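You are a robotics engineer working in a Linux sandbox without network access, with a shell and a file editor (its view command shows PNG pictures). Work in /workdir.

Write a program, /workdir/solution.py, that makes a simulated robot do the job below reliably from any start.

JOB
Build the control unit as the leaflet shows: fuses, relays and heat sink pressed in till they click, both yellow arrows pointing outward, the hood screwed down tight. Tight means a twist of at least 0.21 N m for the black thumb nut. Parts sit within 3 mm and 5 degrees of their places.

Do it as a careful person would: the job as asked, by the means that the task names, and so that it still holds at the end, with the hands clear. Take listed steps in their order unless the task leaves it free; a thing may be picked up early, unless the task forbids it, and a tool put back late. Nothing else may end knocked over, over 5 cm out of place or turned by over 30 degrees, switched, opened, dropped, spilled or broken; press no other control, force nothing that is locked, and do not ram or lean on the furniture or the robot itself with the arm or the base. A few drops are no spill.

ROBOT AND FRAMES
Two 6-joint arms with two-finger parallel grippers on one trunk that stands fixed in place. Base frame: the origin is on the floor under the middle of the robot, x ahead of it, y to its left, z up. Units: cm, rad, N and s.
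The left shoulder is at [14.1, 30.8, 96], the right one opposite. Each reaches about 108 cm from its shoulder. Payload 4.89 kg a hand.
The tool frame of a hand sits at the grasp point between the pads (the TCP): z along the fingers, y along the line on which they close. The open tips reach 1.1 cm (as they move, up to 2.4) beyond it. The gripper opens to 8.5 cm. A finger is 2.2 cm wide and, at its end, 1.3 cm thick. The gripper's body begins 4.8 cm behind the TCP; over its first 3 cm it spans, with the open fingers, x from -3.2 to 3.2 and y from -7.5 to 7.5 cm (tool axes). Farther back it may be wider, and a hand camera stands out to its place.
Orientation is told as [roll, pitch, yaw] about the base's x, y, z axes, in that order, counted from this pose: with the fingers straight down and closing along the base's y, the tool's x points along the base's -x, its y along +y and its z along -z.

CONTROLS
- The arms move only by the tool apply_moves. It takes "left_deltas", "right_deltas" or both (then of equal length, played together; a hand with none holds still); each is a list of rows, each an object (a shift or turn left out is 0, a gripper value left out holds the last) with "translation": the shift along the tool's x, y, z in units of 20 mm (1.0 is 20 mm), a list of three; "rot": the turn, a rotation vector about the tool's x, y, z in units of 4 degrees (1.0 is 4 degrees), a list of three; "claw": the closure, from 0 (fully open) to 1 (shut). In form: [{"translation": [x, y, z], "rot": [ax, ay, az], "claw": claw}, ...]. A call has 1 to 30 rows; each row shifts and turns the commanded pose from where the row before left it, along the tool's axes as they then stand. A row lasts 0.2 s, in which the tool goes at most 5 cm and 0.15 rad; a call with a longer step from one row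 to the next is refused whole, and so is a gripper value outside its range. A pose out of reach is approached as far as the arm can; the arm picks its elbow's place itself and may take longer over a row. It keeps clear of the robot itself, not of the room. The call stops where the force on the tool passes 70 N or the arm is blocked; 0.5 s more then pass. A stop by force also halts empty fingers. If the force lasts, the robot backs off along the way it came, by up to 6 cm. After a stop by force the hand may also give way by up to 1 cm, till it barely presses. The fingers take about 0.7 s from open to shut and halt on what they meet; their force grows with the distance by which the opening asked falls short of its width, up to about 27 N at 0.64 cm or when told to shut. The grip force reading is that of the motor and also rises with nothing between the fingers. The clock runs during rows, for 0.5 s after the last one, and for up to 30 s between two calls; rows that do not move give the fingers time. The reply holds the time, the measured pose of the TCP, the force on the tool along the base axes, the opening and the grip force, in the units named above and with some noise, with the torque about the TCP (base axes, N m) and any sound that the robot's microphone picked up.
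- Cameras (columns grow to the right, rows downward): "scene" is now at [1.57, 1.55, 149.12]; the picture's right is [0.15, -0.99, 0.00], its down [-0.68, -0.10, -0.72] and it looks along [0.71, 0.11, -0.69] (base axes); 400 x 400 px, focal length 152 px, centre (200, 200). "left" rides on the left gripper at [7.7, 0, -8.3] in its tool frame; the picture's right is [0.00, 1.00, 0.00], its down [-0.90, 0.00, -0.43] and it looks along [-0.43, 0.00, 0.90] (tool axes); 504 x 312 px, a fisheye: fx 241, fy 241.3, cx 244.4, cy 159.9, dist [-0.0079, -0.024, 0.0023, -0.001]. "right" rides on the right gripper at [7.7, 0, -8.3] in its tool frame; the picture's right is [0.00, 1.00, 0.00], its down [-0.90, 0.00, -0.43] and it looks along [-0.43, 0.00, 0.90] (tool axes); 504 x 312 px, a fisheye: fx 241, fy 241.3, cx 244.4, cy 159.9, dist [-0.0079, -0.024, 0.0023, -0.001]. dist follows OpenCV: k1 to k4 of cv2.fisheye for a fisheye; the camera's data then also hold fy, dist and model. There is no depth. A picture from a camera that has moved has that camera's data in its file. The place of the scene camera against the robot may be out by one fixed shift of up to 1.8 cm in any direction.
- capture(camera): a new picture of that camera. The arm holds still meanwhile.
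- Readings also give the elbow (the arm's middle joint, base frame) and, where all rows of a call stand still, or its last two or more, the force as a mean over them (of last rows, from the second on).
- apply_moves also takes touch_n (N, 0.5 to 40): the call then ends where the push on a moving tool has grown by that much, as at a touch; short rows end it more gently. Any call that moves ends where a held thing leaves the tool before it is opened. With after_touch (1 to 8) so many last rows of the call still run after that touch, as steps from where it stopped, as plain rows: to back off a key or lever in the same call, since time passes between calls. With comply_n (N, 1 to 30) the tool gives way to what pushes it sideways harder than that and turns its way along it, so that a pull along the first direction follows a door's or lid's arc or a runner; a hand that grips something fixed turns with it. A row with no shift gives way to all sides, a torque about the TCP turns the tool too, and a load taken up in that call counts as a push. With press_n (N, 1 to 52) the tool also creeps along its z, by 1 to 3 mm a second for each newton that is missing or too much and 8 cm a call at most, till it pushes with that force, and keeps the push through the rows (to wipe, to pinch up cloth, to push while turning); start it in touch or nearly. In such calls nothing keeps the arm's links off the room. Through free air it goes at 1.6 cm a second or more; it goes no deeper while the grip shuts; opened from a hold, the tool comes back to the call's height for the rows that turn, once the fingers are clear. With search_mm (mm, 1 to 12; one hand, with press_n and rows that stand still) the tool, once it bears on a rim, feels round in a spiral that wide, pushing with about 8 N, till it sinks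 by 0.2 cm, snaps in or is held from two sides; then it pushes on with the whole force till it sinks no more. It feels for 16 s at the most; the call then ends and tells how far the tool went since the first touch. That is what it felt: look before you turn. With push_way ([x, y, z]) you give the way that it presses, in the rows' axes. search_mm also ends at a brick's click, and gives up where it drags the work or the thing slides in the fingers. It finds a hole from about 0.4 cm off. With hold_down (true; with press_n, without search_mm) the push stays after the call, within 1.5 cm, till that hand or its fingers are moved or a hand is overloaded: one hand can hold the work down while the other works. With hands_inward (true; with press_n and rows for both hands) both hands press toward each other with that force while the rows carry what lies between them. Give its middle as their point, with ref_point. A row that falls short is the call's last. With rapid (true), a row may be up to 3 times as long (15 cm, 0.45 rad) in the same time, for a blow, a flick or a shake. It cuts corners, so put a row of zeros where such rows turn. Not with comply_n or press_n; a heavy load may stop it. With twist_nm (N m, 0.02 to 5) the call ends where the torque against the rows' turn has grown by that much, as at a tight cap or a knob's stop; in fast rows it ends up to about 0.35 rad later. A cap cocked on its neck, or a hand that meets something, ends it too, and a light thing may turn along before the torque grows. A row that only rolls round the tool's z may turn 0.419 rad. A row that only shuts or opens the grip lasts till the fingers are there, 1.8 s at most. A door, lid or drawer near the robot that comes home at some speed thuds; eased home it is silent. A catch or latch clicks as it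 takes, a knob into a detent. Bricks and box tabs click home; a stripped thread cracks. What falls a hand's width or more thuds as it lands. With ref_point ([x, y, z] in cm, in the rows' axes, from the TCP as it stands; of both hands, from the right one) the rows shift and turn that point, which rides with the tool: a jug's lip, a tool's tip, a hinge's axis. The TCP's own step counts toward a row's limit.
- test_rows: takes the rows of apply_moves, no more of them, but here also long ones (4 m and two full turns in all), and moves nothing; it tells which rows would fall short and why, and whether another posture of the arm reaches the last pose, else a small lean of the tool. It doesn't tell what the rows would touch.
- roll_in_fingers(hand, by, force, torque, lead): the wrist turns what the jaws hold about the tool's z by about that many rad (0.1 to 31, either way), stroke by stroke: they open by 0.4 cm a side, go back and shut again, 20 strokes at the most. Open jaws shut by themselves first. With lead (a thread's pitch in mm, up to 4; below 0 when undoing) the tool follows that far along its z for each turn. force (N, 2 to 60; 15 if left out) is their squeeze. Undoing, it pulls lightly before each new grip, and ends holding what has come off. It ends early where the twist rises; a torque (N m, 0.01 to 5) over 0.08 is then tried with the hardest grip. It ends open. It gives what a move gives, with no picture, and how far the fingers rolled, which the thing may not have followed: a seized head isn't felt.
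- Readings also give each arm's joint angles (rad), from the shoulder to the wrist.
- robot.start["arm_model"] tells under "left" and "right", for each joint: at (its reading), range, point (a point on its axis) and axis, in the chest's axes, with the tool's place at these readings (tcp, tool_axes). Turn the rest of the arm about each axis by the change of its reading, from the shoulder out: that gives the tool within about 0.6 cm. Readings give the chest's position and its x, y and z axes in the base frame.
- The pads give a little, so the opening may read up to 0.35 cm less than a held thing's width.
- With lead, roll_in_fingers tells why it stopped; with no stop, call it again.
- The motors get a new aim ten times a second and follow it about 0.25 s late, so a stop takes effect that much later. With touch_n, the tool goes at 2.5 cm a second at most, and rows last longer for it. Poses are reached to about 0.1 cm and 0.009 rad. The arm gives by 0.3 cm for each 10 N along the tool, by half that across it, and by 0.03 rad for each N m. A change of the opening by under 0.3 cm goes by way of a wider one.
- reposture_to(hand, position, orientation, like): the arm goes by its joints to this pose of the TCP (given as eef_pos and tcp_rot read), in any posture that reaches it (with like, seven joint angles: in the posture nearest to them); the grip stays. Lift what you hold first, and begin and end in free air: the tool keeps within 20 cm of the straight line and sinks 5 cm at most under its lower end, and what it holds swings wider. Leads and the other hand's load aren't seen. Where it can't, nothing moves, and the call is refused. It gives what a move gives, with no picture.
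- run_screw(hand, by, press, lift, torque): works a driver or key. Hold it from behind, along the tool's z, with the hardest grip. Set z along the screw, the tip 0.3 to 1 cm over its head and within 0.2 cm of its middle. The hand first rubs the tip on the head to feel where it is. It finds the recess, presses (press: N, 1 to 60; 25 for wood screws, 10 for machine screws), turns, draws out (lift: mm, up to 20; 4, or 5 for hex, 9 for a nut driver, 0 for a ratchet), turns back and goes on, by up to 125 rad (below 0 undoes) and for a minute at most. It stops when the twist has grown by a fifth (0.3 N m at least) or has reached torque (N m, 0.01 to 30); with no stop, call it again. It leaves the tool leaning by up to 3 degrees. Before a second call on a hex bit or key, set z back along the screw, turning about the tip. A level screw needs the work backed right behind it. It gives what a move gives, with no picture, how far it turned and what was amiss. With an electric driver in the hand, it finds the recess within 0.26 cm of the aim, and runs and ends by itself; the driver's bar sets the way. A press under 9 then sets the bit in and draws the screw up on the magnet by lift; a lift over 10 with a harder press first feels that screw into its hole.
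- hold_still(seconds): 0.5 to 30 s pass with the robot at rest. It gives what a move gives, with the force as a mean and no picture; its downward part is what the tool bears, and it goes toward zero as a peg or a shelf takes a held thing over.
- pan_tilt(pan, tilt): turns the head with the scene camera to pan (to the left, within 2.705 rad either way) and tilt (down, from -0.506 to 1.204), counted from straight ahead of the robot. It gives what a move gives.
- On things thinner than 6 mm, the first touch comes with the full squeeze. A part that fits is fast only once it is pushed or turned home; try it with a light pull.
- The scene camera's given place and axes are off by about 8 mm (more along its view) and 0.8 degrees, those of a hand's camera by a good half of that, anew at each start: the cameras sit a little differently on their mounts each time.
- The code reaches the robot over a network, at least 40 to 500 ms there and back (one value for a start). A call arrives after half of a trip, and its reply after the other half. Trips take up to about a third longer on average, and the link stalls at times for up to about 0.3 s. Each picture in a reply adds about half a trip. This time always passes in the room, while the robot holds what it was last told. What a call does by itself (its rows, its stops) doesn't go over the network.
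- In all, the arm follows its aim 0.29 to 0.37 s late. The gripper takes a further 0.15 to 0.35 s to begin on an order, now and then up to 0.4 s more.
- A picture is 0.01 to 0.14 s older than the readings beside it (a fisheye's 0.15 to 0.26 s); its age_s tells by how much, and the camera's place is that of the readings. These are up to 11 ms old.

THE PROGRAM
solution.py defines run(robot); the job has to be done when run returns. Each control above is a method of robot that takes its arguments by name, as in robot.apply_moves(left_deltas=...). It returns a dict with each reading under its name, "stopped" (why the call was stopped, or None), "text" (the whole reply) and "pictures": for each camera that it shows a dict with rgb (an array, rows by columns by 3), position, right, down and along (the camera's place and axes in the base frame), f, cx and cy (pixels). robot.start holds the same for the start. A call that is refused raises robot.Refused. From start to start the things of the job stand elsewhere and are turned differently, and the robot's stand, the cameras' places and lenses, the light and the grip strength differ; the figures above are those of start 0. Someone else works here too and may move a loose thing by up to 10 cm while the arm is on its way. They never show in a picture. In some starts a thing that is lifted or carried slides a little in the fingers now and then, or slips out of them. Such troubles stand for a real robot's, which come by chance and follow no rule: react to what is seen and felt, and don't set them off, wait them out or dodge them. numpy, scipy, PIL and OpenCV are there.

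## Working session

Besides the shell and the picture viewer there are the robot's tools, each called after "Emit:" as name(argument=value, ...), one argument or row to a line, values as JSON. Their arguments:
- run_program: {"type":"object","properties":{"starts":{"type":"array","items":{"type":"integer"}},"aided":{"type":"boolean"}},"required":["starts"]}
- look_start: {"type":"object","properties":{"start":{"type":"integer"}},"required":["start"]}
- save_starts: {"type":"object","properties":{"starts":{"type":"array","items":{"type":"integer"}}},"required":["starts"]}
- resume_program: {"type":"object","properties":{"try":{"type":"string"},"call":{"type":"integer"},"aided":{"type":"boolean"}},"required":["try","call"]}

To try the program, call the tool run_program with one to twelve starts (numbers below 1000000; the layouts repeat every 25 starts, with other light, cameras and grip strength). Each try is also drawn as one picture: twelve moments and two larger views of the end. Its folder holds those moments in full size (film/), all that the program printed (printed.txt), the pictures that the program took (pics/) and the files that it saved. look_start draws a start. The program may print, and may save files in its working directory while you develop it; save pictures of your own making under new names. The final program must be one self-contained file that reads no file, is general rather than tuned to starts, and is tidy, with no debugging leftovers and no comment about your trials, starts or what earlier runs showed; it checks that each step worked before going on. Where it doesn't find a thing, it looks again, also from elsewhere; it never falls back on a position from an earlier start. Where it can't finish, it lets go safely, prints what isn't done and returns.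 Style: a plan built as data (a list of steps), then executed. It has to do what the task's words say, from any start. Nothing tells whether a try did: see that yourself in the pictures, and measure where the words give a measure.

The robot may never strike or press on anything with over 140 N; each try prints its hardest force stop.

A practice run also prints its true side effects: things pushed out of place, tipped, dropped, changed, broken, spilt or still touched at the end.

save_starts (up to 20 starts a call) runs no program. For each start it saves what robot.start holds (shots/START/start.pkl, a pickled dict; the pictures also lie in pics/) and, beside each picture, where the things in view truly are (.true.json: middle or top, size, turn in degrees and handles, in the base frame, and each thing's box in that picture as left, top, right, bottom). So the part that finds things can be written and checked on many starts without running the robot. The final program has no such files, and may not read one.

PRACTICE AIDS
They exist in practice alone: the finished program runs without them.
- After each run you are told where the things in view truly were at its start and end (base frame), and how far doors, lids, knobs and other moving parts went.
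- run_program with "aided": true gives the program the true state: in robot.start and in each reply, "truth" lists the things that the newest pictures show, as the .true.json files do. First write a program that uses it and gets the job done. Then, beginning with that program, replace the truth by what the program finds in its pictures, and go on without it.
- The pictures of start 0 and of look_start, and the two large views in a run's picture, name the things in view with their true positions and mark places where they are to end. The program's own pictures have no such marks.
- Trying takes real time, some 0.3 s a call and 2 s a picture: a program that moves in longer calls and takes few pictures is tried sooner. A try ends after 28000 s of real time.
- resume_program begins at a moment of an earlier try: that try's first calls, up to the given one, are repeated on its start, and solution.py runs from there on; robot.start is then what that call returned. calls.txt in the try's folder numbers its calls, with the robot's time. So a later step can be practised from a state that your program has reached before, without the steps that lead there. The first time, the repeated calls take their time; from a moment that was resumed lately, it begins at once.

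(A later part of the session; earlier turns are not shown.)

Emit:
run_program(
  starts=[143,144,145,146,147,148,149,150,151,152,153,154],
  aided=true,
)

```text
start 143: the program ran to its end; ended at 1413 s after 505 calls; force stops 0; side effects: none; picture: runs/025_start143/film.png
truly, at the start (base frame, cm): control board middle [64.1, -15.3, 75.4], turned 50.0 degrees; white spacer middle [76.6, -41.8, 74.6], turned 105.0 degrees; white spacer middle [73.4, 6.5, 74.6], turned -113.0 degrees; white spacer middle [62.3, -33.1, 74.6], turned 69.0 degrees; cooling fan middle [97.6, -19.1, 76.5], turned 102.0 degrees; mains inlet middle [101.6, -55.2, 75.6], turned -121.0 degrees; clear hood middle [112.3, -48.8, 78.7], turned 133.0 degrees; cartridge fuse middle [80.0, -10.5, 75.3], turned -8.0 degrees; cartridge fuse middle [80.7, -5.7, 75.3], turned -8.0 degrees; plug-in relay middle [90.9, -26.0, 75.2], turned 112.0 degrees; plug-in relay middle [50.2, -17.1, 75.2], turned -146.0 degrees; heat sink middle [57.5, -5.8, 75.2], turned -148.0 degrees; black thumb nut middle [95.9, -56.1, 74.9], turned 51.0 degrees; black thumb nut middle [90.8, -54.2, 74.9], turned -127.0 degrees; fuse rest middle [80.3, -8.2, 74.6], turned -8.0 degrees; steel chassis middle [80.4, -31.3, 77.9], turned -45.0 degrees
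truly, at the end (base frame, cm): control board middle [80.2, -31.4, 77.3], turned -44.0 degrees; white spacer middle [81.8, -38.4, 75.3], turned 105.0 degrees; white spacer middle [87.4, -32.7, 75.3], turned -25.0 degrees; white spacer middle [73.2, -30.0, 75.3], turned 54.0 degrees; cooling fan middle [73.3, -24.5, 77.2], turned -45.0 degrees; clear hood middle [80.3, -31.5, 79.4], turned 136.0 degrees; cartridge fuse middle [82.5, -34.2, 77.0], turned -44.0 degrees; cartridge fuse middle [80.7, -36.0, 77.0], turned -44.0 degrees; plug-in relay middle [78.1, -26.5, 77.3], turned 135.0 degrees; plug-in relay middle [75.3, -29.4, 77.3], turned 136.0 degrees; heat sink middle [84.7, -31.6, 77.3], turned 136.0 degrees; black thumb nut middle [89.6, -34.4, 81.4], turned 39.0 degrees; black thumb nut middle [70.9, -28.3, 81.4], turned -141.0 degrees
The control unit is built.
|spa t0.08 |spa t1.94 p0.32 p0.08 |spa t0.08 |spa t0.07 |boa t0.10 |fus t0.36 p0.23 snap p-0.07 |fus t0.37 snap p-0.03 |sin t0.51 snap p0.06 |rel snap t0.07 |rel snap t0.07 |inl down t0.07 |fan down t0.07 |hoo touch2.35 TROUBLE(fingers met something above hood) touch2.44 TROUBLE(fingers met something above hood) down down t0.37 p0.12 |nut t1.28 p0.69 r38.1 |nut t1.41 p1.40 p1.40 probe t1.42 p1.42 p1.42 probe t1.42 p1.42 p1.42 probe t0.72 r38.1
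real 1652 s, cpu 135 s, calls 505, pictures 147, clock 1412.8

start 144: the program ran to its end; ended at 1406 s after 534 calls; force stops 0; side effects: none; picture: runs/025_start144/film.png
truly, at the start (base frame, cm): control board middle [73.3, 40.3, 75.4], turned 7.0 degrees; white spacer middle [78.4, -0.4, 74.6], turned -121.0 degrees; white spacer middle [85.5, 17.9, 74.6], turned 149.0 degrees; white spacer middle [89.3, 5.7, 74.6], turned 167.0 degrees; cooling fan middle [88.5, 25.6, 76.5], turned 28.0 degrees; mains inlet middle [78.8, -12.2, 75.6], turned -142.0 degrees; clear hood middle [101.2, -8.7, 78.7], turned 21.0 degrees; cartridge fuse middle [90.9, 37.8, 75.3], turned -88.0 degrees; cartridge fuse middle [95.7, 38.0, 75.3], turned -88.0 degrees; plug-in relay middle [98.8, 22.1, 75.2], turned 157.0 degrees; plug-in relay middle [93.1, 15.2, 75.2], turned 0.0 degrees; heat sink middle [86.9, 51.9, 75.2], turned -91.0 degrees; black thumb nut middle [71.5, -16.2, 74.9], turned -156.0 degrees; black thumb nut middle [79.4, -27.2, 74.9], turned -34.0 degrees; steel chassis middle [74.7, 21.0, 77.9], turned -90.0 degrees; fuse rest middle [93.2, 37.9, 74.6], turned -88.0 degrees
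truly, at the end (base frame, cm): control board middle [74.6, 20.9, 77.3], turned -90.0 degrees; cooling fan middle [74.5, 30.8, 77.2], turned -90.0 degrees; mains inlet middle [74.6, 11.4, 76.3], turned -90.0 degrees; clear hood middle [74.6, 21.0, 79.4], turned 90.0 degrees; cartridge fuse middle [74.1, 17.3, 77.0], turned 90.0 degrees; cartridge fuse middle [71.6, 17.2, 77.0], turned 90.0 degrees; plug-in relay middle [72.6, 25.8, 77.3], turned 90.0 degrees; plug-in relay middle [76.6, 25.8, 77.3], turned -90.0 degrees; heat sink middle [77.5, 17.5, 77.3], turned 90.0 degrees; black thumb nut middle [70.1, 29.8, 81.4], turned -158.0 degrees; black thumb nut middle [79.0, 12.2, 81.4], turned -35.0 degrees; blue power relay middle [69.0, -66.6, 76.7], turned 180.0 degrees
The control unit is built.
|spa t2.10 p0.43 p0.07 |spa t0.04 |spa t0.56 p0.06 |spa t2.08 p0.08 |boa t0.08 |fus t0.36 p0.00 p-0.04 snap p-0.40 |fus t0.46 p0.29 p0.06 p0.02 endways t0.09 p0.06 p0.04 p0.01 endways t0.10 p0.02 p0.00 p-0.02 endways t0.10 p0.04 p0.01 p-0.01 endways t0.41 p-0.02 snap p-0.37 |sin snap t0.03 |rel t0.57 snap p0.09 |rel down t0.51 snap p0.07 |inl t1.02 p0.99 p0.98 probe t0.99 p0.99 p0.97 probe t1.00 p0.95 p0.94 probe t0.98 p0.96 p0.96 probe t0.07 |fan t0.06 |hoo t0.10 |nut t1.40 p1.39 p1.39 probe t1.25 p0.71 r38.0 |nut down t1.40 p0.69 r38.0
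real 1705 s, cpu 108 s, calls 534, pictures 150, clock 1406.4

start 145: the program ran to its end; ended at 1344 s after 452 calls; force stops 0; side effects: none; picture: runs/025_start145/film.png
truly, at the start (base frame, cm): control board middle [71.4, 54.3, 75.4], turned -90.0 degrees; white spacer middle [63.6, 8.4, 74.6], turned -100.0 degrees; white spacer middle [82.9, 46.9, 74.6], turned -131.0 degrees; cooling fan middle [72.4, -4.3, 76.5], turned 155.0 degrees; mains inlet middle [94.5, -0.5, 75.6], turned -112.0 degrees; clear hood middle [90.4, -18.4, 78.7], turned 85.0 degrees; cartridge fuse middle [90.9, 41.4, 75.3], turned -90.0 degrees; cartridge fuse middle [95.7, 41.4, 75.3], turned -90.0 degrees; plug-in relay middle [87.3, 50.2, 75.2], turned -53.0 degrees; plug-in relay middle [88.6, 23.2, 75.2], turned 99.0 degrees; heat sink middle [79.2, 41.1, 75.2], turned 37.0 degrees; black thumb nut middle [63.3, 18.1, 74.9], turned -126.0 degrees; black thumb nut middle [89.1, 10.3, 74.9], turned -118.0 degrees
truly, at the end (base frame, cm): control board middle [74.8, 20.9, 77.3], turned -90.0 degrees; cooling fan middle [74.7, 30.8, 77.2], turned -90.0 degrees; mains inlet middle [74.7, 11.4, 76.3], turned -90.0 degrees; clear hood middle [74.7, 21.0, 79.4], turned 90.0 degrees; cartridge fuse middle [74.3, 17.3, 77.0], turned 90.0 degrees; cartridge fuse middle [71.8, 17.4, 76.9], turned 90.0 degrees; plug-in relay middle [72.8, 25.8, 77.3], turned -90.0 degrees; plug-in relay middle [76.8, 25.8, 77.3], turned 90.0 degrees; heat sink middle [77.7, 17.5, 77.3], turned -90.0 degrees; black thumb nut middle [70.3, 29.8, 81.4], turned -140.0 degrees; black thumb nut middle [79.1, 12.2, 81.4], turned -148.0 degrees; blue power relay middle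 [69.0, -66.6, 76.7], turned 180.0 degrees
The control unit is built.
|spa t0.08 |spa t2.03 p0.37 p0.07 |spa t0.06 |spa t0.05 |boa t0.89 p0.06 |fus t0.35 p0.23 snap p-0.07 |fus t0.37 p0.24 snap p-0.11 |sin snap t0.08 |rel snap t0.11 |rel t0.63 snap p0.08 |inl down down t0.05 |fan TROUBLE(fan has slipped out) fell [23.3 -2.4  2.5] tilt 0 EXAM(0.74/0.0/0.00) t1.02 p0.05 |hoo t0.16 |nut t1.21 p0.72 r38.0 |nut t1.24 p0.69 r38.0
real 1603 s, cpu 131 s, calls 452, pictures 132, clock 1343.5

start 146: the program ran to its end; ended at 1299 s after 451 calls; force stops 0; side effects: none; picture: runs/025_start146/film.png
truly, at the start (base frame, cm): control board middle [53.6, -23.9, 75.4], turned -134.0 degrees; white spacer middle [64.6, -4.1, 74.6], turned -59.0 degrees; cooling fan middle [63.8, -44.4, 76.5], turned -155.0 degrees; mains inlet middle [86.3, -57.5, 75.6], turned -38.0 degrees; clear hood middle [109.9, -46.3, 78.7], turned 151.0 degrees; cartridge fuse middle [67.5, -18.8, 75.3], turned -31.0 degrees; cartridge fuse middle [70.0, -14.7, 75.3], turned -31.0 degrees; plug-in relay middle [91.4, -23.2, 75.2], turned 39.0 degrees; plug-in relay middle [53.3, -10.8, 75.2], turned -52.0 degrees; black thumb nut middle [101.0, -75.5, 74.9], turned 179.0 degrees; black thumb nut middle [81.0, -55.0, 74.9], turned 93.0 degrees; steel chassis middle [73.3, -38.4, 77.9], turned -45.0 degrees; fuse rest middle [68.7, -16.8, 74.6], turned -31.0 degrees
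truly, at the end (base frame, cm): control board middle [73.4, -38.3, 77.3], turned -45.0 degrees; white spacer middle [66.2, -36.9, 75.3], turned -173.0 degrees; white spacer middle [74.8, -45.3, 75.3], turned 149.0 degrees; white spacer middle [71.9, -31.2, 75.3], turned -62.0 degrees; cooling fan middle [66.3, -31.4, 77.2], turned -45.0 degrees; mains inlet middle [80.1, -45.1, 76.3], turned -45.0 degrees; clear hood middle [73.4, -38.3, 79.4], turned 135.0 degrees; cartridge fuse middle [75.6, -41.2, 77.0], turned -45.0 degrees; plug-in relay middle [71.3, -33.4, 77.3], turned -45.0 degrees; plug-in relay middle [68.5, -36.3, 77.3], turned -45.0 degrees; heat sink middle [77.8, -38.6, 77.3], turned -45.0 degrees; black thumb nut middle [63.9, -35.2, 81.4], turned 83.0 degrees
The control unit is built.
|spa t0.03 |spa t2.05 p0.08 |spa t1.42 p0.03 |spa t2.06 p2.04 p0.66 |boa t0.04 |fus t0.37 snap p-0.00 |fus t0.45 p0.26 snap p-0.10 |sin snap t0.34 |rel snap t0.10 |rel snap t0.09 |inl t0.08 |fan t1.09 p0.04 |hoo t0.11 |nut t0.71 r37.7 |nut down TROUBLE(nut has slipped out) fell [23.9 -2.1  0.7] tilt 0 EXAM(0.72/0.0/0.00) t1.39 p1.38 p1.38 probe t0.68 r38.0
real 1511 s, cpu 102 s, calls 451, pictures 136, clock 1299.2

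start 147: the program ran to its end; ended at 1413 s after 503 calls; force stops 0; side effects: none; picture: runs/025_start147/film.png
truly, at the start (base frame, cm): control board middle [71.7, 56.2, 75.4], turned -17.0 degrees; white spacer middle [65.0, 29.6, 74.6], turned 179.0 degrees; cooling fan middle [71.2, -6.4, 76.5], turned 176.0 degrees; mains inlet middle [77.4, -15.5, 75.6], turned -7.0 degrees; clear hood middle [93.0, -12.1, 78.7], turned 99.0 degrees; cartridge fuse middle [87.7, 46.7, 75.3], turned -89.0 degrees; cartridge fuse middle [92.5, 46.8, 75.3], turned -89.0 degrees; plug-in relay middle [88.2, 24.7, 75.2], turned -13.0 degrees; plug-in relay middle [76.5, 44.0, 75.2], turned 155.0 degrees; heat sink middle [85.5, 61.3, 75.2], turned 144.0 degrees; black thumb nut middle [72.2, 0.3, 74.9], turned 90.0 degrees; black thumb nut middle [74.9, -25.7, 74.9], turned 179.0 degrees; steel chassis middle [74.7, 21.0, 77.9], turned -90.0 degrees
truly, at the end (base frame, cm): control board middle [74.6, 21.0, 77.3], turned -90.0 degrees; cooling fan middle [74.6, 30.9, 77.2], turned -90.0 degrees; mains inlet middle [74.6, 11.5, 76.3], turned -90.0 degrees; clear hood middle [74.5, 21.2, 79.4], turned 90.0 degrees; cartridge fuse middle [74.1, 17.4, 77.0], turned 90.0 degrees; cartridge fuse middle [71.6, 17.4, 77.0], turned 90.0 degrees; plug-in relay middle [76.6, 25.9, 77.3], turned -90.0 degrees; plug-in relay middle [72.6, 25.9, 77.3], turned 90.0 degrees; heat sink middle [77.5, 17.6, 77.3], turned 90.0 degrees; black thumb nut middle [70.1, 29.9, 81.4], turned 70.0 degrees; black thumb nut middle [79.0, 12.3, 81.4], turned 172.0 degrees; blue power relay middle [69.0, -66.6, 76.7], turned 180.0 degrees
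The control unit is built.
|spa t2.09 p0.39 p0.04 |spa t0.26 |spa down t0.06 |spa down t2.10 p1.13 p0.08 |boa t0.93 p0.05 |fus t0.35 p0.21 snap p-0.10 |fus t0.35 p0.22 snap p-0.10 |sin snap t0.07 |rel t0.57 snap p0.06 |rel snap t0.08 |inl down t0.87 p0.11 |fan t1.17 p1.14 p1.13 probe t1.16 p1.15 p1.14 probe t1.12 p1.10 p1.10 probe t0.07 |hoo t1.72 p1.68 p1.68 probe t0.19 |nut t1.38 p1.31 p0.73 r38.1 |nut down t0.71 r38.0
real 1638 s, cpu 125 s, calls 503, pictures 139, clock 1413.3

start 148: the program ran to its end; ended at 1237 s after 450 calls; force stops 0; side effects: none; picture: runs/025_start148/film.png
truly, at the start (base frame, cm): control board middle [76.6, 50.8, 75.4], turned 3.0 degrees; white spacer middle [70.4, 38.4, 74.6], turned -16.0 degrees; cooling fan middle [77.3, 3.8, 76.5], turned 120.0 degrees; mains inlet middle [65.8, -20.9, 75.6], turned -23.0 degrees; clear hood middle [90.9, -7.5, 78.7], turned -104.0 degrees; cartridge fuse middle [93.9, 38.9, 75.3], turned -64.0 degrees; cartridge fuse middle [98.2, 41.0, 75.3], turned -64.0 degrees; plug-in relay middle [97.4, 50.9, 75.2], turned -51.0 degrees; plug-in relay middle [88.8, 12.4, 75.2], turned 71.0 degrees; heat sink middle [86.4, 25.3, 75.2], turned 10.0 degrees; black thumb nut middle [69.2, -2.2, 74.9], turned 177.0 degrees; black thumb nut middle [60.2, 24.1, 74.9], turned 154.0 degrees; steel chassis middle [74.7, 21.0, 77.9], turned -90.0 degrees
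truly, at the end (base frame, cm): control board middle [74.7, 21.0, 77.3], turned -90.0 degrees; cooling fan middle [74.6, 30.7, 77.2], turned -90.0 degrees; mains inlet middle [74.7, 11.4, 76.3], turned -90.0 degrees; clear hood middle [74.6, 20.9, 79.4], turned -90.0 degrees; cartridge fuse middle [74.2, 17.4, 77.0], turned -90.0 degrees; cartridge fuse middle [71.7, 17.5, 77.0], turned -90.0 degrees; plug-in relay middle [72.6, 25.9, 77.3], turned -89.0 degrees; plug-in relay middle [76.6, 25.9, 77.3], turned -90.0 degrees; heat sink middle [77.6, 17.6, 77.3], turned -90.0 degrees; black thumb nut middle [79.1, 12.2, 81.4], turned 170.0 degrees; black thumb nut middle [70.2, 29.8, 81.4], turned 125.0 degrees; blue power relay middle [69.0, -66.6, 76.7], turned 180.0 degrees
The control unit is built.
|spa t0.07 |spa t2.03 p0.60 p0.07 |spa t0.10 |spa t2.03 p1.06 p0.08 |boa t0.94 p0.05 |fus t0.36 p0.25 snap p-0.08 |fus t0.34 p0.23 snap p-0.11 |sin snap t0.11 |rel snap t0.09 |rel down snap t0.10 |inl t0.88 p0.07 |fan t1.07 p0.09 |hoo t0.15 |nut t1.33 p1.29 p0.71 r38.0 |nut t1.40 p1.39 p1.39 probe t1.40 p1.39 p1.40 probe t1.34 p1.23 p0.71 r38.1
real 1559 s, cpu 126 s, calls 450, pictures 137, clock 1237.2

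start 149: the program ran to its end; ended at 1159 s after 411 calls; force stops 0; side effects: none; picture: runs/025_start149/film.png
truly, at the start (base frame, cm): control board middle [70.4, 46.0, 75.4], turned 98.0 degrees; white spacer middle [87.5, 4.5, 74.6], turned -64.0 degrees; white spacer middle [93.6, 25.5, 74.6], turned 2.0 degrees; cooling fan middle [89.1, 13.0, 76.5], turned 11.0 degrees; mains inlet middle [65.9, -6.3, 75.6], turned 106.0 degrees; clear hood middle [87.3, -10.1, 78.7], turned -83.0 degrees; cartridge fuse middle [84.7, 44.1, 75.3], turned -57.0 degrees; cartridge fuse middle [88.7, 46.7, 75.3], turned -57.0 degrees; plug-in relay middle [71.6, 61.4, 75.2], turned 40.0 degrees; plug-in relay middle [102.1, 49.7, 75.2], turned -90.0 degrees; heat sink middle [84.7, 34.9, 75.2], turned 148.0 degrees; black thumb nut middle [68.0, -1.0, 74.9], turned 52.0 degrees; black thumb nut middle [72.5, 4.4, 74.9], turned -80.0 degrees; steel chassis middle [74.7, 21.0, 77.9], turned -90.0 degrees; fuse rest middle [86.7, 45.3, 74.6], turned -57.0 degrees
truly, at the end (base frame, cm): control board middle [74.7, 20.9, 77.3], turned -90.0 degrees; cooling fan middle [74.6, 30.8, 77.2], turned -90.0 degrees; mains inlet middle [74.6, 11.4, 76.3], turned -90.0 degrees; clear hood middle [74.6, 20.9, 79.4], turned -90.0 degrees; cartridge fuse middle [74.2, 17.2, 77.0], turned -90.0 degrees; cartridge fuse middle [71.7, 17.3, 77.0], turned -90.0 degrees; plug-in relay middle [72.7, 25.8, 77.3], turned -90.0 degrees; plug-in relay middle [76.7, 25.8, 77.3], turned 90.0 degrees; heat sink middle [77.6, 17.5, 77.3], turned 90.0 degrees; black thumb nut middle [79.0, 12.2, 81.4], turned 33.0 degrees; black thumb nut middle [70.2, 29.7, 81.4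], turned -49.0 degrees; blue power relay middle [69.0, -66.6, 76.7], turned 180.0 degrees
The control unit is built.
|spa t0.09 |spa t2.26 p0.24 |spa t2.09 p2.08 p0.71 |spa t2.08 p0.06 |boa t0.07 |fus t0.38 p0.23 snap p-0.07 |fus t0.38 snap p-0.01 |sin snap t0.07 |rel down t0.51 snap p0.07 |rel snap t0.04 |inl t0.92 p0.25 |fan t0.09 |hoo t0.10 |nut t1.24 p0.66 r38.0 |nut t1.28 p1.23 p0.69 r38.0
real 1455 s, cpu 112 s, calls 411, pictures 123, clock 1159.0

start 150: the program ran to its end; ended at 1286 s after 475 calls; force stops 0; side effects: none; picture: runs/025_start150/film.png
truly, at the start (base frame, cm): control board middle [69.8, 59.3, 75.4], turned -97.0 degrees; white spacer middle [95.2, 61.9, 74.6], turned 132.0 degrees; white spacer middle [63.1, 30.8, 74.6], turned -152.0 degrees; white spacer middle [69.1, 4.0, 74.6], turned -19.0 degrees; cooling fan middle [94.8, 14.2, 76.5], turned -135.0 degrees; mains inlet middle [72.5, -6.0, 75.6], turned 159.0 degrees; clear hood middle [92.1, -0.2, 78.7], turned 3.0 degrees; cartridge fuse middle [88.3, 38.5, 75.3], turned -62.0 degrees; cartridge fuse middle [92.6, 40.7, 75.3], turned -62.0 degrees; plug-in relay middle [68.5, 46.6, 75.2], turned -58.0 degrees; plug-in relay middle [86.5, 60.1, 75.2], turned -119.0 degrees; heat sink middle [80.0, 57.9, 75.2], turned 130.0 degrees; black thumb nut middle [70.6, 12.3, 74.9], turned 65.0 degrees; black thumb nut middle [72.5, -13.0, 74.9], turned -89.0 degrees; steel chassis middle [74.7, 31.0, 77.9], turned -90.0 degrees
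truly, at the end (base frame, cm): control board middle [74.6, 31.0, 77.3], turned -90.0 degrees; cooling fan middle [74.7, 40.9, 77.2], turned -90.0 degrees; mains inlet middle [74.7, 21.4, 76.3], turned -90.0 degrees; clear hood middle [74.8, 31.0, 79.4], turned 90.0 degrees; cartridge fuse middle [74.2, 27.3, 77.0], turned -90.0 degrees; cartridge fuse middle [71.7, 27.3, 76.9], turned -90.0 degrees; plug-in relay middle [76.6, 35.9, 77.3], turned 90.0 degrees; plug-in relay middle [72.6, 35.8, 77.3], turned -90.0 degrees; heat sink middle [77.6, 27.6, 77.3], turned 90.0 degrees; black thumb nut middle [70.2, 39.8, 81.4], turned 65.0 degrees; black thumb nut middle [79.1, 22.3, 81.4], turned -82.0 degrees; blue power relay middle [69.0, -56.6, 76.7], turned 180.0 degrees
The control unit is built.
|spa t0.03 |spa t0.05 |spa down t2.07 p1.28 p0.04 |spa t0.07 |boa TROUBLE(board is not where it was) TROUBLE(board has slipped out) fell [-33.7  -6.    1.4] tilt 0 t0.18 |fus t0.39 p0.09 snap p-0.07 |fus t0.35 p0.22 snap p-0.11 |sin EXAM(0.30/0.0/0.00) snap t0.45 |rel snap t0.07 |rel t0.67 p0.62 p0.60 probe snap t0.07 |inl t0.84 p0.05 |fan down t1.07 p0.04 |hoo t0.10 |nut t0.69 r37.7 |nut t1.26 p0.72 r38.1
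real 1565 s, cpu 131 s, calls 475, pictures 144, clock 1286.0

start 151: the program ran to its end; ended at 1282 s after 395 calls; force stops 0; side effects: none; picture: runs/025_start151/film.png
truly, at the start (base frame, cm): control board middle [71.5, 42.7, 75.4], turned -162.0 degrees; white spacer middle [63.2, 19.8, 74.6], turned -39.0 degrees; white spacer middle [68.9, -5.2, 74.6], turned -135.0 degrees; cooling fan middle [90.5, 10.6, 76.5], turned -164.0 degrees; mains inlet middle [85.7, -2.9, 75.6], turned -20.0 degrees; clear hood middle [103.7, -11.1, 78.7], turned 60.0 degrees; cartridge fuse middle [92.5, 38.0, 75.3], turned -81.0 degrees; cartridge fuse middle [97.2, 38.7, 75.3], turned -81.0 degrees; plug-in relay middle [99.3, 45.5, 75.2], turned -116.0 degrees; plug-in relay middle [80.9, 52.9, 75.2], turned 141.0 degrees; heat sink middle [91.8, 47.2, 75.2], turned -4.0 degrees; black thumb nut middle [71.6, -0.6, 74.9], turned 11.0 degrees; black thumb nut middle [76.7, -9.7, 74.9], turned -107.0 degrees; steel chassis middle [74.7, 21.0, 77.9], turned -90.0 degrees
truly, at the end (base frame, cm): control board middle [74.7, 21.1, 77.3], turned -90.0 degrees; cooling fan middle [74.6, 30.9, 77.2], turned -90.0 degrees; mains inlet middle [74.7, 11.5, 76.3], turned -90.0 degrees; clear hood middle [74.7, 21.0, 79.4], turned 90.0 degrees; cartridge fuse middle [74.2, 17.4, 77.0], turned -90.0 degrees; cartridge fuse middle [71.7, 17.4, 77.0], turned 90.0 degrees; plug-in relay middle [72.7, 26.0, 77.3], turned 90.0 degrees; plug-in relay middle [76.7, 26.0, 77.3], turned 90.0 degrees; heat sink middle [77.6, 17.7, 77.3], turned -89.0 degrees; black thumb nut middle [70.3, 29.8, 81.4], turned 10.0 degrees; black thumb nut middle [79.1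, 12.3, 81.4], turned -120.0 degrees; blue power relay middle [69.0, -66.6, 76.7], turned 180.0 degrees
The control unit is built.
|spa t0.09 |spa t0.06 |spa t2.04 p0.06 |spa t2.08 p0.08 |boa t0.93 p0.11 |fus t0.34 snap p-0.04 |fus t0.34 snap p-0.05 |sin snap t0.05 |rel snap t0.09 |rel down snap t0.04 |inl t0.86 p0.05 |fan t0.08 |hoo t0.09 |nut t1.22 p0.69 r37.9 |nut t0.73 r37.9
real 1531 s, cpu 116 s, calls 395, pictures 119, clock 1281.8

start 152: the program ran to its end; ended at 1186 s after 397 calls; force stops 0; side effects: none; picture: runs/025_start152/film.png
truly, at the start (base frame, cm): control board middle [48.5, -20.5, 75.4], turned 169.0 degrees; white spacer middle [54.6, -8.8, 74.6], turned 32.0 degrees; white spacer middle [92.7, -59.3, 74.6], turned -5.0 degrees; white spacer middle [89.9, -44.0, 74.6], turned 98.0 degrees; white spacer middle [86.2, -18.6, 74.6], turned -112.0 degrees; mains inlet middle [87.0, -53.1, 75.6], turned 172.0 degrees; clear hood middle [105.5, -43.2, 78.7], turned -39.0 degrees; cartridge fuse middle [69.5, -16.9, 75.3], turned -38.0 degrees; cartridge fuse middle [72.4, -13.1, 75.3], turned -38.0 degrees; plug-in relay middle [73.4, -4.1, 75.2], turned 100.0 degrees; plug-in relay middle [93.9, -21.3, 75.2], turned 122.0 degrees; heat sink middle [63.5, -22.5, 75.2], turned 76.0 degrees; black thumb nut middle [91.0, -67.4, 74.9], turned 118.0 degrees; black thumb nut middle [98.8, -75.9, 74.9], turned 130.0 degrees; fuse rest middle [70.9, -15.1, 74.6], turned -38.0 degrees; steel chassis middle [73.3, -38.4, 77.9], turned -45.0 degrees
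truly, at the end (base frame, cm): control board middle [73.3, -38.3, 77.3], turned -45.0 degrees; white spacer middle [71.9, -31.3, 75.3], turned 17.0 degrees; white spacer middle [66.2, -36.9, 75.3], turned 52.0 degrees; white spacer middle [80.3, -39.8, 75.3], turned -128.0 degrees; cooling fan middle [66.4, -31.4, 77.2], turned -45.0 degrees; mains inlet middle [80.0, -45.2, 76.3], turned -45.0 degrees; clear hood middle [73.4, -38.4, 79.4], turned -46.0 degrees; cartridge fuse middle [75.5, -41.3, 77.0], turned -45.0 degrees; cartridge fuse middle [73.8, -43.1, 76.9], turned -45.0 degrees; plug-in relay middle [68.5, -36.2, 77.3], turned -45.0 degrees; plug-in relay middle [71.3, -33.4, 77.3], turned 134.0 degrees; heat sink middle [77.8, -38.7, 77.3], turned -45.0 degrees; black thumb nut middle [63.9, -35.2, 81.4], turned 111.0 degrees
The control unit is built.
|spa t0.08 |spa t0.05 |spa t0.06 |spa t0.05 |boa t0.10 |fus t0.32 p0.22 snap p-0.08 |fus t0.37 p0.24 snap p-0.10 |sin snap t0.06 |rel snap t0.09 |rel t0.54 snap p0.09 |inl t0.06 |fan t0.10 |hoo t0.10 |nut t1.40 p1.39 p1.38 probe t0.70 r37.7 |nut down t1.39 p1.38 p1.38 probe t1.23 p0.67 r38.0
real 1390 s, cpu 87 s, calls 397, pictures 115, clock 1185.5

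start 153: the program ran to its end; ended at 1175 s after 444 calls; force stops 0; side effects: none; picture: runs/025_start153/film.png
truly, at the start (base frame, cm): control board middle [70.4, 64.7, 75.4], turned -119.0 degrees; white spacer middle [93.1, 34.0, 74.6], turned -168.0 degrees; white spacer middle [75.9, 8.2, 74.6], turned 168.0 degrees; white spacer middle [63.3, 46.5, 74.6], turned 45.0 degrees; cooling fan middle [64.8, -10.0, 76.5], turned -73.0 degrees; mains inlet middle [72.8, -4.7, 75.6], turned -112.0 degrees; clear hood middle [91.2, -6.8, 78.7], turned -96.0 degrees; cartridge fuse middle [81.4, 47.3, 75.3], turned -106.0 degrees; cartridge fuse middle [86.0, 46.0, 75.3], turned -106.0 degrees; plug-in relay middle [97.1, 58.7, 75.2], turned 47.0 degrees; plug-in relay middle [87.8, 33.5, 75.2], turned -169.0 degrees; heat sink middle [81.8, 56.4, 75.2], turned -179.0 degrees; black thumb nut middle [69.7, 0.4, 74.9], turned -175.0 degrees; black thumb nut middle [87.5, 9.1, 74.9], turned -162.0 degrees; blue power relay middle [69.0, -61.6, 76.7], turned 180.0 degrees; black power relay middle [75.1, -61.6, 76.7], turned 180.0 degrees
truly, at the end (base frame, cm): control board middle [74.6, 26.0, 77.3], turned -89.0 degrees; cooling fan middle [64.8, -10.0, 76.5], turned -73.0 degrees; mains inlet middle [72.8, -4.7, 75.6], turned -112.0 degrees; clear hood middle [91.2, -6.8, 78.7], turned -96.0 degrees; cartridge fuse middle [74.2, 22.3, 76.9], turned 91.0 degrees; cartridge fuse middle [71.7, 22.3, 76.9], turned 91.0 degrees; plug-in relay middle [97.1, 58.7, 75.2], turned 47.0 degrees; plug-in relay middle [76.6, 30.9, 77.3], turned -89.0 degrees; heat sink middle [77.6, 22.6, 77.3], turned 91.0 degrees; black thumb nut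 middle [69.7, 0.4, 74.9], turned -175.0 degrees; black thumb nut middle [87.5, 9.1, 74.9], turned -162.0 degrees; blue power relay middle [69.0, -61.6, 76.7], turned 180.0 degrees
Stopped: the relay does not click.
Not fitted: relay, relay, inlet, fan, hood, nut, nut.
|spa t0.08 |spa t0.07 |spa t2.02 p0.07 |spa TROUBLE(spacer has slipped out) fell [-7.9  2.6  1.3] tilt 0 EXAM(0.38/0.0/0.00) down t0.09 |boa t0.05 |fus t0.37 p0.27 snap p-0.03 |fus t0.37 p0.22 snap p-0.07 |sin snap t0.08 |rel TROUBLE(relay has slipped out) fell [-6.6 10.3  1.2] tilt 0 EXAM(0.56/3.1/0.00) down EXAM(0.60/3.1/0.00) RIGHT-0.91 down EXAM(0.54/1.6/0.00) RIGHT-0.91 down EXAM(0.46/3.1/0.00) RIGHT-0.91 down EXAM(0.51/1.6/0.00) RIGHT-1.05 down EXAM(0.48/0.0/0.00) t0.06 p0.03 p0.02 p0.01 TH-0.01 TH-0.01 TROUBLE(relay does not click)
real 1277 s, cpu 164 s, calls 444, pictures 139, clock 1174.6

start 154: the program ran to its end; ended at 1281 s after 384 calls; force stops 0; side effects: none; picture: runs/025_start154/film.png
truly, at the start (base frame, cm): control board middle [70.7, 56.1, 75.4], turned 57.0 degrees; white spacer middle [64.7, 39.4, 74.6], turned -47.0 degrees; white spacer middle [63.7, 6.2, 74.6], turned -142.0 degrees; cooling fan middle [86.8, 22.7, 76.5], turned 155.0 degrees; mains inlet middle [68.1, -8.1, 75.6], turned -46.0 degrees; clear hood middle [89.7, -6.7, 78.7], turned -51.0 degrees; cartridge fuse middle [86.5, 46.5, 75.3], turned -125.0 degrees; cartridge fuse middle [90.4, 43.8, 75.3], turned -125.0 degrees; plug-in relay middle [87.0, 54.1, 75.2], turned -103.0 degrees; plug-in relay middle [80.3, 67.5, 75.2], turned -172.0 degrees; heat sink middle [77.0, 73.1, 75.2], turned 12.0 degrees; black thumb nut middle [65.5, -2.2, 74.9], turned -26.0 degrees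; black thumb nut middle [69.4, 6.2, 74.9], turned -78.0 degrees; steel chassis middle [74.7, 31.0, 77.9], turned -90.0 degrees
truly, at the end (base frame, cm): control board middle [74.7, 31.0, 77.3], turned -90.0 degrees; cooling fan middle [74.6, 40.9, 77.2], turned -90.0 degrees; mains inlet middle [74.6, 21.5, 76.3], turned -90.0 degrees; clear hood middle [74.6, 31.2, 79.4], turned 90.0 degrees; cartridge fuse middle [74.2, 27.4, 76.9], turned 90.0 degrees; cartridge fuse middle [71.7, 27.3, 76.9], turned 90.0 degrees; plug-in relay middle [76.7, 35.9, 77.3], turned -90.0 degrees; plug-in relay middle [72.7, 35.9, 77.3], turned -90.0 degrees; heat sink middle [77.6, 27.6, 77.3], turned -90.0 degrees; black thumb nut middle [70.2, 39.9, 81.4], turned -9.0 degrees; black thumb nut middle [79.0, 22.3, 81.4], turned 107.0 degrees; blue power relay middle [69.0, -56.6, 76.7], turned 180.0 degrees
The control unit is built.
|spa t0.06 |spa t2.12 p0.54 p0.06 |spa t0.07 |spa down t2.02 p0.64 p0.06 |boa t0.05 |fus t0.33 p0.18 snap p-0.17 |fus t0.37 p0.23 snap p-0.11 |sin t0.49 snap p0.05 |rel snap t0.08 |rel snap t0.09 |inl t0.07 |fan t0.07 |hoo t0.17 |nut t0.70 r40.5 |nut t0.72 r38.2
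real 1439 s, cpu 101 s, calls 384, pictures 114, clock 1281.0
```

```bash
cd /workdir; sed -n '/step 8/,$p' runs/025_start153/dev.txt | grep -v "hold \|host\|align" | cut -c1-260 | head -60
```

```text
======== step 8 relay cpu 110
[267 680s hover relay] grasp left 2.100 0.000 1.200 -0.130
[270 686s close relay] close look 0.696 [ 0.009  0.027  0.     0.     0.    -0.004] truth-est [ 0.07 -0.07 -0.02] yaw 0.3 tilt 0
[273 693s close relay] gripped 2.100 [ 0.5 -0.6  1.3] [-0.049  0.062  0.058  0.003  0.004 -0.005]
[276 699s seat relay] TROUBLE the relay has slipped out
[277 700s seat relay] slipped [81.005 32.058 79.077]
[282 712s around relay] fell {'name': 'plug-in relay', 'centre': [84.8, 32.8, 75.2], 'size': [2.8, 2.1, 2.5], 'yaw': -145.0, 'tilt': 0, 'foot_top_z': [74.0, 76.5]} [81.005 32.058 79.077] [-6.624 10.34   1.18 ]
[286 723s around relay] strays ['0.60 [84.7 32.8 74. ]']
[292 744s examine relay] identify (np.float64(0.559130127913139), array([84.712, 32.841, 74.02 ]), Lie(spin=0, tip=3.141592653589793), np.float64(0.0)) TRUE [84.8, 32.8, 75.2] yaw -145.0 tilt 0
[292 744s examine relay] grasp left 2.080 0.000 1.200 -0.554
[295 755s close relay] close look 0.687 [-0.004 -0.011  0.     0.     0.    -0.002] truth-est [ 0.09 -0.03 -0.02] yaw 0.3 tilt 0
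[297 761s close relay] gripped 2.100 [ 0.2 -0.6  0.3] [-0.027 -0.043 -0.04  -0.003  0.    -0.002]
[299 763s held relay] spot [84.653 32.859 74.02 ] 1.108
[301 769s held relay] down [-0.001 -0.018  0.029 -0.001  0.002 -0.002]
[310 790s around relay] strays ['0.61 [84.6 32.9 74. ]']
[316 810s examine relay] identify (np.float64(0.5975897216789123), array([84.653, 32.924, 74.02 ]), Lie(spin=0, tip=3.141592653589793), np.float64(0.0)) TRUE [84.7, 32.9, 75.2] yaw -116.0 tilt 0
[316 810s examine relay] grasp left 2.080 0.911 1.200 -0.623
[319 823s close relay] close look 0.651 [-0.005 -0.006  0.     0.     0.    -0.013] truth-est [ 0.05 -0.02 -0.02] yaw 0.5 tilt 0
[322 830s close relay] gripped 2.070 [0.5 0.8 0. ] [-0.023  0.002 -0.001 -0.002  0.003 -0.003]
[324 832s held relay] spot [85.596 30.464 74.02 ] 1.611
[326 841s held relay] down [-0.023 -0.04  -0.021  0.    -0.004 -0.002]
[335 864s around relay] strays ['0.57 [85.6 30.5 74. ]']
[341 883s examine relay] identify (np.float64(0.5380525018122586), array([85.578, 30.533, 74.02 ]), Lie(spin=0, tip=1.5707963267948966), np.float64(0.0)) TRUE [85.7, 30.5, 75.4] yaw 13.0 tilt 90
[341 883s examine relay] grasp left 2.080 0.911 1.200 -1.196
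[344 896s close relay] close look 0.622 [ 0.01  -0.028  0.     0.     0.    -0.005] truth-est [ 0.11 -0.01 -0.02] yaw -79.3 tilt 90
[346 902s close relay] gripped 2.080 [-0.1  0.6  1.1] [ 0.024 -0.058  0.019 -0.    -0.001 -0.002]
[348 904s held relay] spot [85.613 29.28  74.02 ] 1.613
[350 912s held relay] down [-0.034 -0.016 -0.108 -0.001  0.002  0.004]
[359 934s around relay] strays ['0.48 [85.7 29.3 74. ]', '0.48 [85.7 29.3 74. ]']
[365 957s examine relay] identify (np.float64(0.46395562619262454), array([85.679, 29.303, 74.02 ]), Lie(spin=0, tip=3.141592653589793), np.float64(0.0)) TRUE [85.8, 29.3, 75.2] yaw 92.0 tilt 180
[365 957s examine relay] grasp left 2.080 0.911 1.200 1.159
[368 966s close relay] close look 0.432 [ 0.003  0.     0.     0.     0.    -0.011] truth-est [ 0.12 -0.   -0.02] yaw 1.1 tilt 180
[371 974s close relay] gripped 2.060 [ 0.  -0.7  0.6] [-0.043  0.002 -0.057  0.001  0.003 -0.001]
[373 976s held relay] spot [85.727 30.707 74.02 ] -1.553
[375 984s held relay] down [-0.001  0.021 -0.005 -0.002 -0.004  0.001]
[384 1007s around relay] strays ['0.58 [85.7 30.7 74. ]']
[390 1026s examine relay] identify (np.float64(0.507087798992451), array([85.74 , 30.715, 74.02 ]), Lie(spin=0, tip=1.5707963267948966), np.float64(0.0)) TRUE [85.8, 30.7, 75.4] yaw 79.0 tilt 90
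[390 1026s examine relay] grasp left 2.080 1.052 1.200 -1.019
[393 1040s close relay] close look 0.589 [-0.014  0.006  0.     0.     0.     0.024] truth-est [ 0.07 -0.02 -0.02] yaw -12.9 tilt 90
[396 1046s close relay] gripped 2.150 [-0.1  0.1 -0.3] [-0.004 -0.051  0.021  0.    -0.002  0.003]
[398 1049s held relay] spot [85.76  29.485 74.02 ] 1.601
[400 1057s held relay] down [-0.049  0.021  0.005  0.005 -0.001 -0.001]
[409 1079s around relay] strays ['0.47 [85.8 29.5 74. ]', '0.47 [85.8 29.5 74. ]']
[415 1101s examine relay] identify (np.float64(0.48075347200409857), array([85.82 , 29.498, 74.02 ]), Lie(spin=0, tip=0), np.float64(1.4901161193847656e-08)) 
[415 1101s examine relay] grasp left 2.100 0.000 1.200 1.564
[418 1109s close relay] close look 0.396 [ 0.007 -0.008  0.     0.     0.     0.002] 
[420 1114s close relay] gripped 2.130 [0.3 0.4 0.5] [ 0.032 -0.076 -0.038 -0.003  0.001  0.002]
[428 1132s seat relay] lowered 0.060 [ 0.2 -0.2  0. ] tq: [0.0, 0.01, 0.0] | w: 2.09 | ff: 31.2
[429 1135s seat relay] pressed 9 0.030 [-2.3 -0.3  8.5] mf: [-2.19, 0.31, 8.3] | tq: [-0.03, 0.04, 0.05] | w: 2.09 | ff: 30.7
[430 1139s seat relay] pressed 14 0.020 [-4.5  0.1 15.5] mf: [-3.77, 0.38, 13.64] | tq: [-0.01, 0.16, 0.07] | w: 2.09 | ff: 30.9
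[431 1142s seat relay] pressed 19 0.010 [-5.   0.7 18.6] mf: [-5.14, 0.33, 18.46] | tq: [-0.02, 0.16, 0.09] | w: 2.09 | ff: 30.6
[438 1157s seat relay] thumb 20 -0.009 [-5.7  0.5 21.2] mf: [-4.89, 0.29, 18.38] | tq: [0.04, 0.19, 0.03] | w: 0.03 | ff: 21.3
[439 1160s seat relay] thumb 30 -0.009 [-8.1  0.7 29.4] mf: [-8.0, 0.43, 29.01] | tq: [0.05, 0.27, 0.06] | w: 0.03 | ff: 21.0
[440 1162s seat relay] TROUBLE the relay does not click
```

```bash
cd /workdir && sed -n '/step 12/,/step 13/p' runs/025_start143/dev.txt | cut -c1-220 | head -40; sed -n '/step 5/,/step 7/p' runs/025_start144/dev.txt | cut -c1-220 | head -70
```

```text
======== step 12 hood cpu 88
[334 701s hover hood] grasp right 1.140 0.854 1.200 0.839
[337 709s close hood] close look 0.637 [-0.621  0.115  0.     0.     0.    -0.002] truth-est [ 0.09 -0.08 -0.15] yaw -0.0 tilt 0
[339 713s close hood] TROUBLE the fingers met something above the hood
[347 730s hover hood] grasp right 1.140 0.761 1.200 -2.326
[350 740s close hood] close look 0.629 [ 0.059  0.008  0.     0.     0.    -0.001] truth-est [ 0.05 -0.08 -0.15] yaw 0.3 tilt 0
[352 743s close hood] TROUBLE the fingers met something above the hood
[360 762s hover hood] grasp right 1.140 0.857 1.200 -2.387
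[363 774s close hood] close look 0.695 [ 0.085 -0.015  0.     0.     0.    -0.005] truth-est [ 0.   -0.08 -0.15] yaw 0.1 tilt 0
[366 781s close hood] gripped 1.210 [-0.5  0.3  0.1] [-0.028  0.04   0.11  -0.001 -0.004 -0.   ]
[368 782s held hood] hold 1.210 0.717 -0.100 0.000 truth-est [-0.06 -0.01  0.21] yaw 0.2 tilt 0
[368 782s held hood] spot [112.669 -48.583  74.149] -0.824
[370 794s held hood] down [ 0.03  -0.106  0.017 -0.001  0.002 -0.002]
[375 806s hover hood] grasp right 1.140 0.857 1.200 -2.383
[378 818s close hood] close look 0.698 [-0.006  0.149  0.     0.     0.    -0.007] truth-est [ 0.04 -0.07 -0.15] yaw -0.4 tilt 0
[381 825s close hood] gripped 1.200 [-0.2 -0.4  0.1] [-0.078 -0.037  0.057 -0.004  0.002 -0.001]
[383 827s held hood] hold 1.200 0.705 0.000 0.000 truth-est [-0.09  0.05  0.16] yaw -0.4 tilt 0
[383 827s held hood] spot [111.751 -46.653  74.149] -0.831
[385 838s held hood] down [ 0.013  0.034 -0.013  0.001  0.006 -0.   ]
[390 850s hover hood] hover hood 2.0/-0 
[390 850s hover hood] grasp right 1.140 0.748 1.200 0.775
[393 857s close hood] close look 0.628 [ 0.007  0.008  0.     0.     0.    -0.004] truth-est [ 0.04 -0.06 -0.15] yaw -0.2 tilt 0
[396 864s close hood] gripped 1.210 [-0.5 -0.4  0.5] [ 0.007 -0.068  0.033  0.001  0.002 -0.001]
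[398 866s held hood] hold 1.210 0.603 0.050 0.000 truth-est [ 0.05 -0.02  0.22] yaw -0.2 tilt 0
[401 875s seat hood] hold 1.210 0.607 0.050 0.000 truth-est [ 0.14 -0.02  0.25] yaw 0.0 tilt 0
[401 875s seat hood] host 0.300 0.449 [-0.017 -0.024  0.     0.     0.    -0.   ] truth-est [ 0.01  0.04 -0.15] yaw -0.1 tilt 0
[401 875s seat hood] align [ 0.075 -0.004  0.     0.003 -0.003  0.001]
[403 878s seat hood] hold 1.210 0.607 0.050 0.000 truth-est [ 0.11 -0.09  0.27] yaw 0.0 tilt 0
[403 878s seat hood] host 0.300 0.442 [ 0.016 -0.018  0.     0.     0.     0.001] truth-est [-0.    0.06 -0.15] yaw -0.1 tilt 0
[403 878s seat hood] align [-0.029  0.001  0.     0.003 -0.003  0.003]
[405 882s seat hood] hold 1.210 0.617 0.050 0.000 truth-est [ 0.13 -0.05  0.25] yaw 0.0 tilt 0
[405 882s seat hood] host 0.300 0.376 [-0.015  0.019  0.     0.     0.    -0.001] truth-est [ 0.01  0.04 -0.15] yaw -0.1 tilt 0
[405 882s seat hood] align [-0.135 -0.031  0.     0.003 -0.003  0.002]
[407 885s seat hood] hold 1.210 0.618 0.050 0.000 truth-est [ 0.08 -0.05  0.17] yaw 0.0 tilt 0
[407 885s seat hood] host 0.300 0.376 [ 0.011  0.023  0.     0.     0.    -0.001] truth-est [ 0.    0.02 -0.15] yaw -0.1 tilt 0
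[407 885s seat hood] align [-0.061 -0.031  0.     0.003 -0.003  0.001]
[408 889s seat hood] lowered 0.368 [-0.6 -1.1 -2.5] tq: [-0.01, 0.03, 0.1] | w: 1.21 | ff: 38.7
[409 892s seat hood] pressed 7 0.120 [-3.3 -3.1  3.5] mf: [-2.7, -2.9, 3.35] | tq: [-0.23, -0.44, 0.07] | w: 1.21 | ff: 38.8
[414 900s done hood] host 0.300 0.663 [-0.029 -0.181  0.     0.     0.     0.004] truth-est [ 0.03 -0.   -0.08] yaw -0.3 tilt 0
[414 900s done hood] done 0.690 [-0.036  0.091  0.114  0.008  0.003 -0.002] truth-est [ 0.03 -0.   -0.08] yaw -0.3 tilt 0        
======== step 5 fuse cpu 62
[182 380s hover fuse] hover hood 0.9/-1; **MISSED sink [86.9 51.9 74. ] 
[182 380s hover fuse] grasp left 1.000 0.350 1.200 -1.373
[185 388s close fuse] close look 0.435 [ 0.014 -0.014  0.     0.     0.    -0.014] truth-est [0.02 0.01 0.01] yaw 1.3 tilt 9
[188 394s close fuse] gripped 1.000 [-0.3  0.6  0.6] [ 0.14  -0.092 -0.085 -0.002 -0.002 -0.001]
[190 395s held fuse] hold 1.000 0.319 0.200 0.008 truth-est [-0.02 -0.01  0.02] yaw 0.2 tilt 16
[193 405s seat fuse] hold 1.000 0.295 0.000 0.000 truth-est [0.11 0.07 0.04] yaw 0.2 tilt 15
[193 405s seat fuse] host 0.300 0.671 [-0.005  0.065  0.     0.     0.    -0.002] truth-est [-0.01 -0.01  0.04] yaw 0.5 tilt 0
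[193 405s seat fuse] align [-0.16   0.027  0.    -0.005 -0.007 -0.005]
[195 407s seat fuse] hold 1.000 0.192 0.000 0.000 truth-est [0.03 0.02 0.01] yaw 0.2 tilt 16
[195 407s seat fuse] host 0.300 0.674 [0.024 0.002 0.    0.    0.    0.001] truth-est [-0.03 -0.01  0.04] yaw 0.5 tilt 0
[195 407s seat fuse] align [ 0.024  0.149  0.    -0.006  0.002 -0.004]
[197 409s seat fuse] hold 1.000 0.317 -0.050 0.000 truth-est [0.05 0.04 0.02] yaw 0.2 tilt 16
[197 409s seat fuse] host 0.300 0.667 [ 0.002 -0.003  0.     0.     0.     0.001] truth-est [-0.03 -0.01  0.04] yaw 0.4 tilt 0
[197 409s seat fuse] align [ 0.05  -0.035  0.     0.003  0.002 -0.003]
[198 412s seat fuse] lowered 0.364 [ 0.4  0.1 -0.8] tq: [0.04, 0.01, 0.01] | w: 1.0 | ff: 30.6
[199 415s seat fuse] pressed 9 0.003 [-2.8  1.5  9.2] mf: [-1.6, 0.64, 7.39] | tq: [0.08, 0.05, 0.02] | w: 1.0 | ff: 30.7
[200 418s seat fuse] pressed 14 -0.037 [ 0.3  1.7 14. ] mf: [-0.94, 1.72, 13.37] | tq: [0.05, 0.04, 0.07] | w: 1.0 | ff: 30.8
[201 421s seat fuse] SOUND {'heard': 'snap'}
[201 421s seat fuse] pressed 19 -0.397 [-1.3  0.2 17.7] mf: [-1.31, 0.55, 16.91] | tq: [0.08, 0.02, 0.07] | w: 1.0 | ff: 30.8 | heard: snap
======== step 6 fuse cpu 65
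[206 432s hover fuse] hover hood 0.9/-1 
[206 432s hover fuse] grasp left 1.000 0.350 1.200 -1.382
[209 440s close fuse] close look 0.362 [ 0.009  0.114  0.     0.     0.    -0.006] truth-est [ 0.01 -0.04  0.01] yaw 0.9 tilt 9
[212 445s close fuse] gripped 1.020 [0.2 0.5 0.7] [-0.023  0.08   0.032 -0.004 -0.003 -0.006]
[214 447s held fuse] hold 1.020 0.205 0.500 0.057 truth-est [ 0.04 -0.02  0.  ] yaw -0.4 tilt 5
[217 457s seat fuse] hold 1.020 0.293 0.300 0.052 truth-est [0.2  0.03 0.03] yaw 0.3 tilt 5
[217 457s seat fuse] host 0.300 0.655 [ 0.038 -0.073  0.     0.     0.    -0.003] truth-est [0.03 0.07 0.04] yaw 0.6 tilt 0
[217 457s seat fuse] align [-0.132 -0.037  0.    -0.001 -0.001 -0.006]
[219 459s seat fuse] hold 1.020 0.296 0.300 0.058 truth-est [0.14 0.01 0.05] yaw -0.3 tilt 5
[219 459s seat fuse] host 0.300 0.670 [ 0.009 -0.02   0.     0.     0.     0.001] truth-est [0.02 0.09 0.04] yaw 0.5 tilt 0
[219 459s seat fuse] align [ 0.056 -0.01   0.    -0.001 -0.001  0.004]
[220 462s seat fuse] lowered 0.461 [-1.2  0.  -0.1] tq: [0.03, 0.02, 0.07] | w: 1.02 | ff: 30.4
[221 465s seat fuse] pressed 9 0.290 [-2.9 -1.2 10. ] mf: [-2.32, -0.44, 8.05] | tq: [0.06, 0.08, 0.04] | w: 1.02 | ff: 30.8
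[222 468s seat fuse] pressed 14 0.060 [-3.7 -0.6 13.3] mf: [-3.27, -0.61, 12.45] | tq: [0.06, 0.06, 0.13] | w: 1.02 | ff: 30.6
[223 471s seat fuse] pressed 19 0.020 [-2.2  0.  18.4] mf: [-2.64, -0.03, 18.1] | tq: [0.08, 0.04, 0.09] | w: 1.02 | ff: 31.1
[224 471s seat fuse] hold 1.020 0.317 0.250 0.058 truth-est [ 0.23  0.03 -0.03] yaw 0.8 tilt 12
[229 479s seat fuse] lowered 0.090 [-0.1 -3.9  0.2] tq: [0.0, -0.06, 0.05] | w: 1.02 | ff: 31.2
[230 482s seat fuse] pressed 9 0.060 [-2.  -1.2  7.6] mf: [-2.37, -1.81, 8.44] | tq: [0.0, 0.03, 0.12] | w: 1.02 | ff: 30.8
[231 486s seat fuse] pressed 14 0.041 [-4.  -1.3 11.6] mf: [-3.99, -1.06, 13.33] | tq: [0.04, 0.07, 0.1] | w: 1.02 | ff: 30.4
[232 489s seat fuse] pressed 19 0.012 [-5.  -0.4 18.1] mf: [-5.33, -0.21, 18.16] | tq: [0.06, 0.1, 0.09] | w: 1.02 | ff: 31.6
[233 489s seat fuse] hold 1.020 0.238 0.350 0.062 truth-est [ 0.18  0.05 -0.08] yaw 0.4 tilt 14
[238 497s seat fuse] lowered 0.101 [-0.7  1.2  0.1] tq: [0.01, -0.02, 0.0] | w: 1.02 | ff: 30.6
[239 500s seat fuse] pressed 9 0.021 [1.1 2.3 8.7] mf: [0.04, 2.42, 8.64] | tq: [0.02, 0.01, 0.05] | w: 1.02 | ff: 30.5
[240 503s seat fuse] pressed 14 0.002 [-0.9  2.9 12.2] mf: [-1.09, 2.76, 13.54] | tq: [0.08, 0.04, 0.07] | w: 1.02 | ff: 30.7
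[241 506s seat fuse] pressed 19 -0.017 [-2.4  3.5 18.9] mf: [-2.27, 3.19, 18.39] | tq: [0.15, 0.06, 0.05] | w: 1.02 | ff: 31.1
[242 506s seat fuse] hold 1.020 0.238 0.350 0.028 truth-est [ 0.18  0.04 -0.08] yaw 0.3 tilt 14
[247 514s seat fuse] lowered 0.104 [-0.2 -1.4  1. ] tq: [-0.05, -0.02, 0.01] | w: 1.02 | ff: 31.1
[248 518s seat fuse] pressed 9 0.035 [-0.5 -1.2  8.8] mf: [-0.83, -0.69, 7.89] | tq: [0.08, 0.04, 0.01] | w: 1.02 | ff: 30.7
[249 521s seat fuse] pressed 14 0.005 [-3.4 -0.7 15.9] mf: [-2.2, -0.51, 13.64] | tq: [0.11, 0.06, 0.04] | w: 1.02 | ff: 30.4
[250 524s seat fuse] pressed 19 -0.015 [-5.4 -0.4 18.9] mf: [-4.71, 0.29, 18.66] | tq: [0.1, 0.06, 0.1] | w: 1.02 | ff: 31.2
[251 524s seat fuse] hold 1.020 0.308 0.300 0.071 truth-est [ 0.16  0.03 -0.12] yaw 0.2 tilt 16
[256 532s seat fuse] lowered 0.407 [-0.8 -0.1 -0.1] tq: [0.03, 0.04, 0.0] | w: 1.02 | ff: 31.0
[257 535s seat fuse] pressed 9 -0.022 [-6.3  4.1  9.1] mf: [-5.66, 2.61, 7.12] | tq: [0.1, 0.1, 0.09] | w: 1.02 | ff: 30.4
[258 538s seat fuse] SOUND {'heard': 'snap'}
[258 538s seat fuse] pressed 14 -0.370 [-8.   4.7 15.5] mf: [-6.3, 4.14, 12.37] | tq: [0.25, 0.19, 0.11] | w: 1.02 | ff: 31.3 | heard: snap
======== step 7 sink cpu 69
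```

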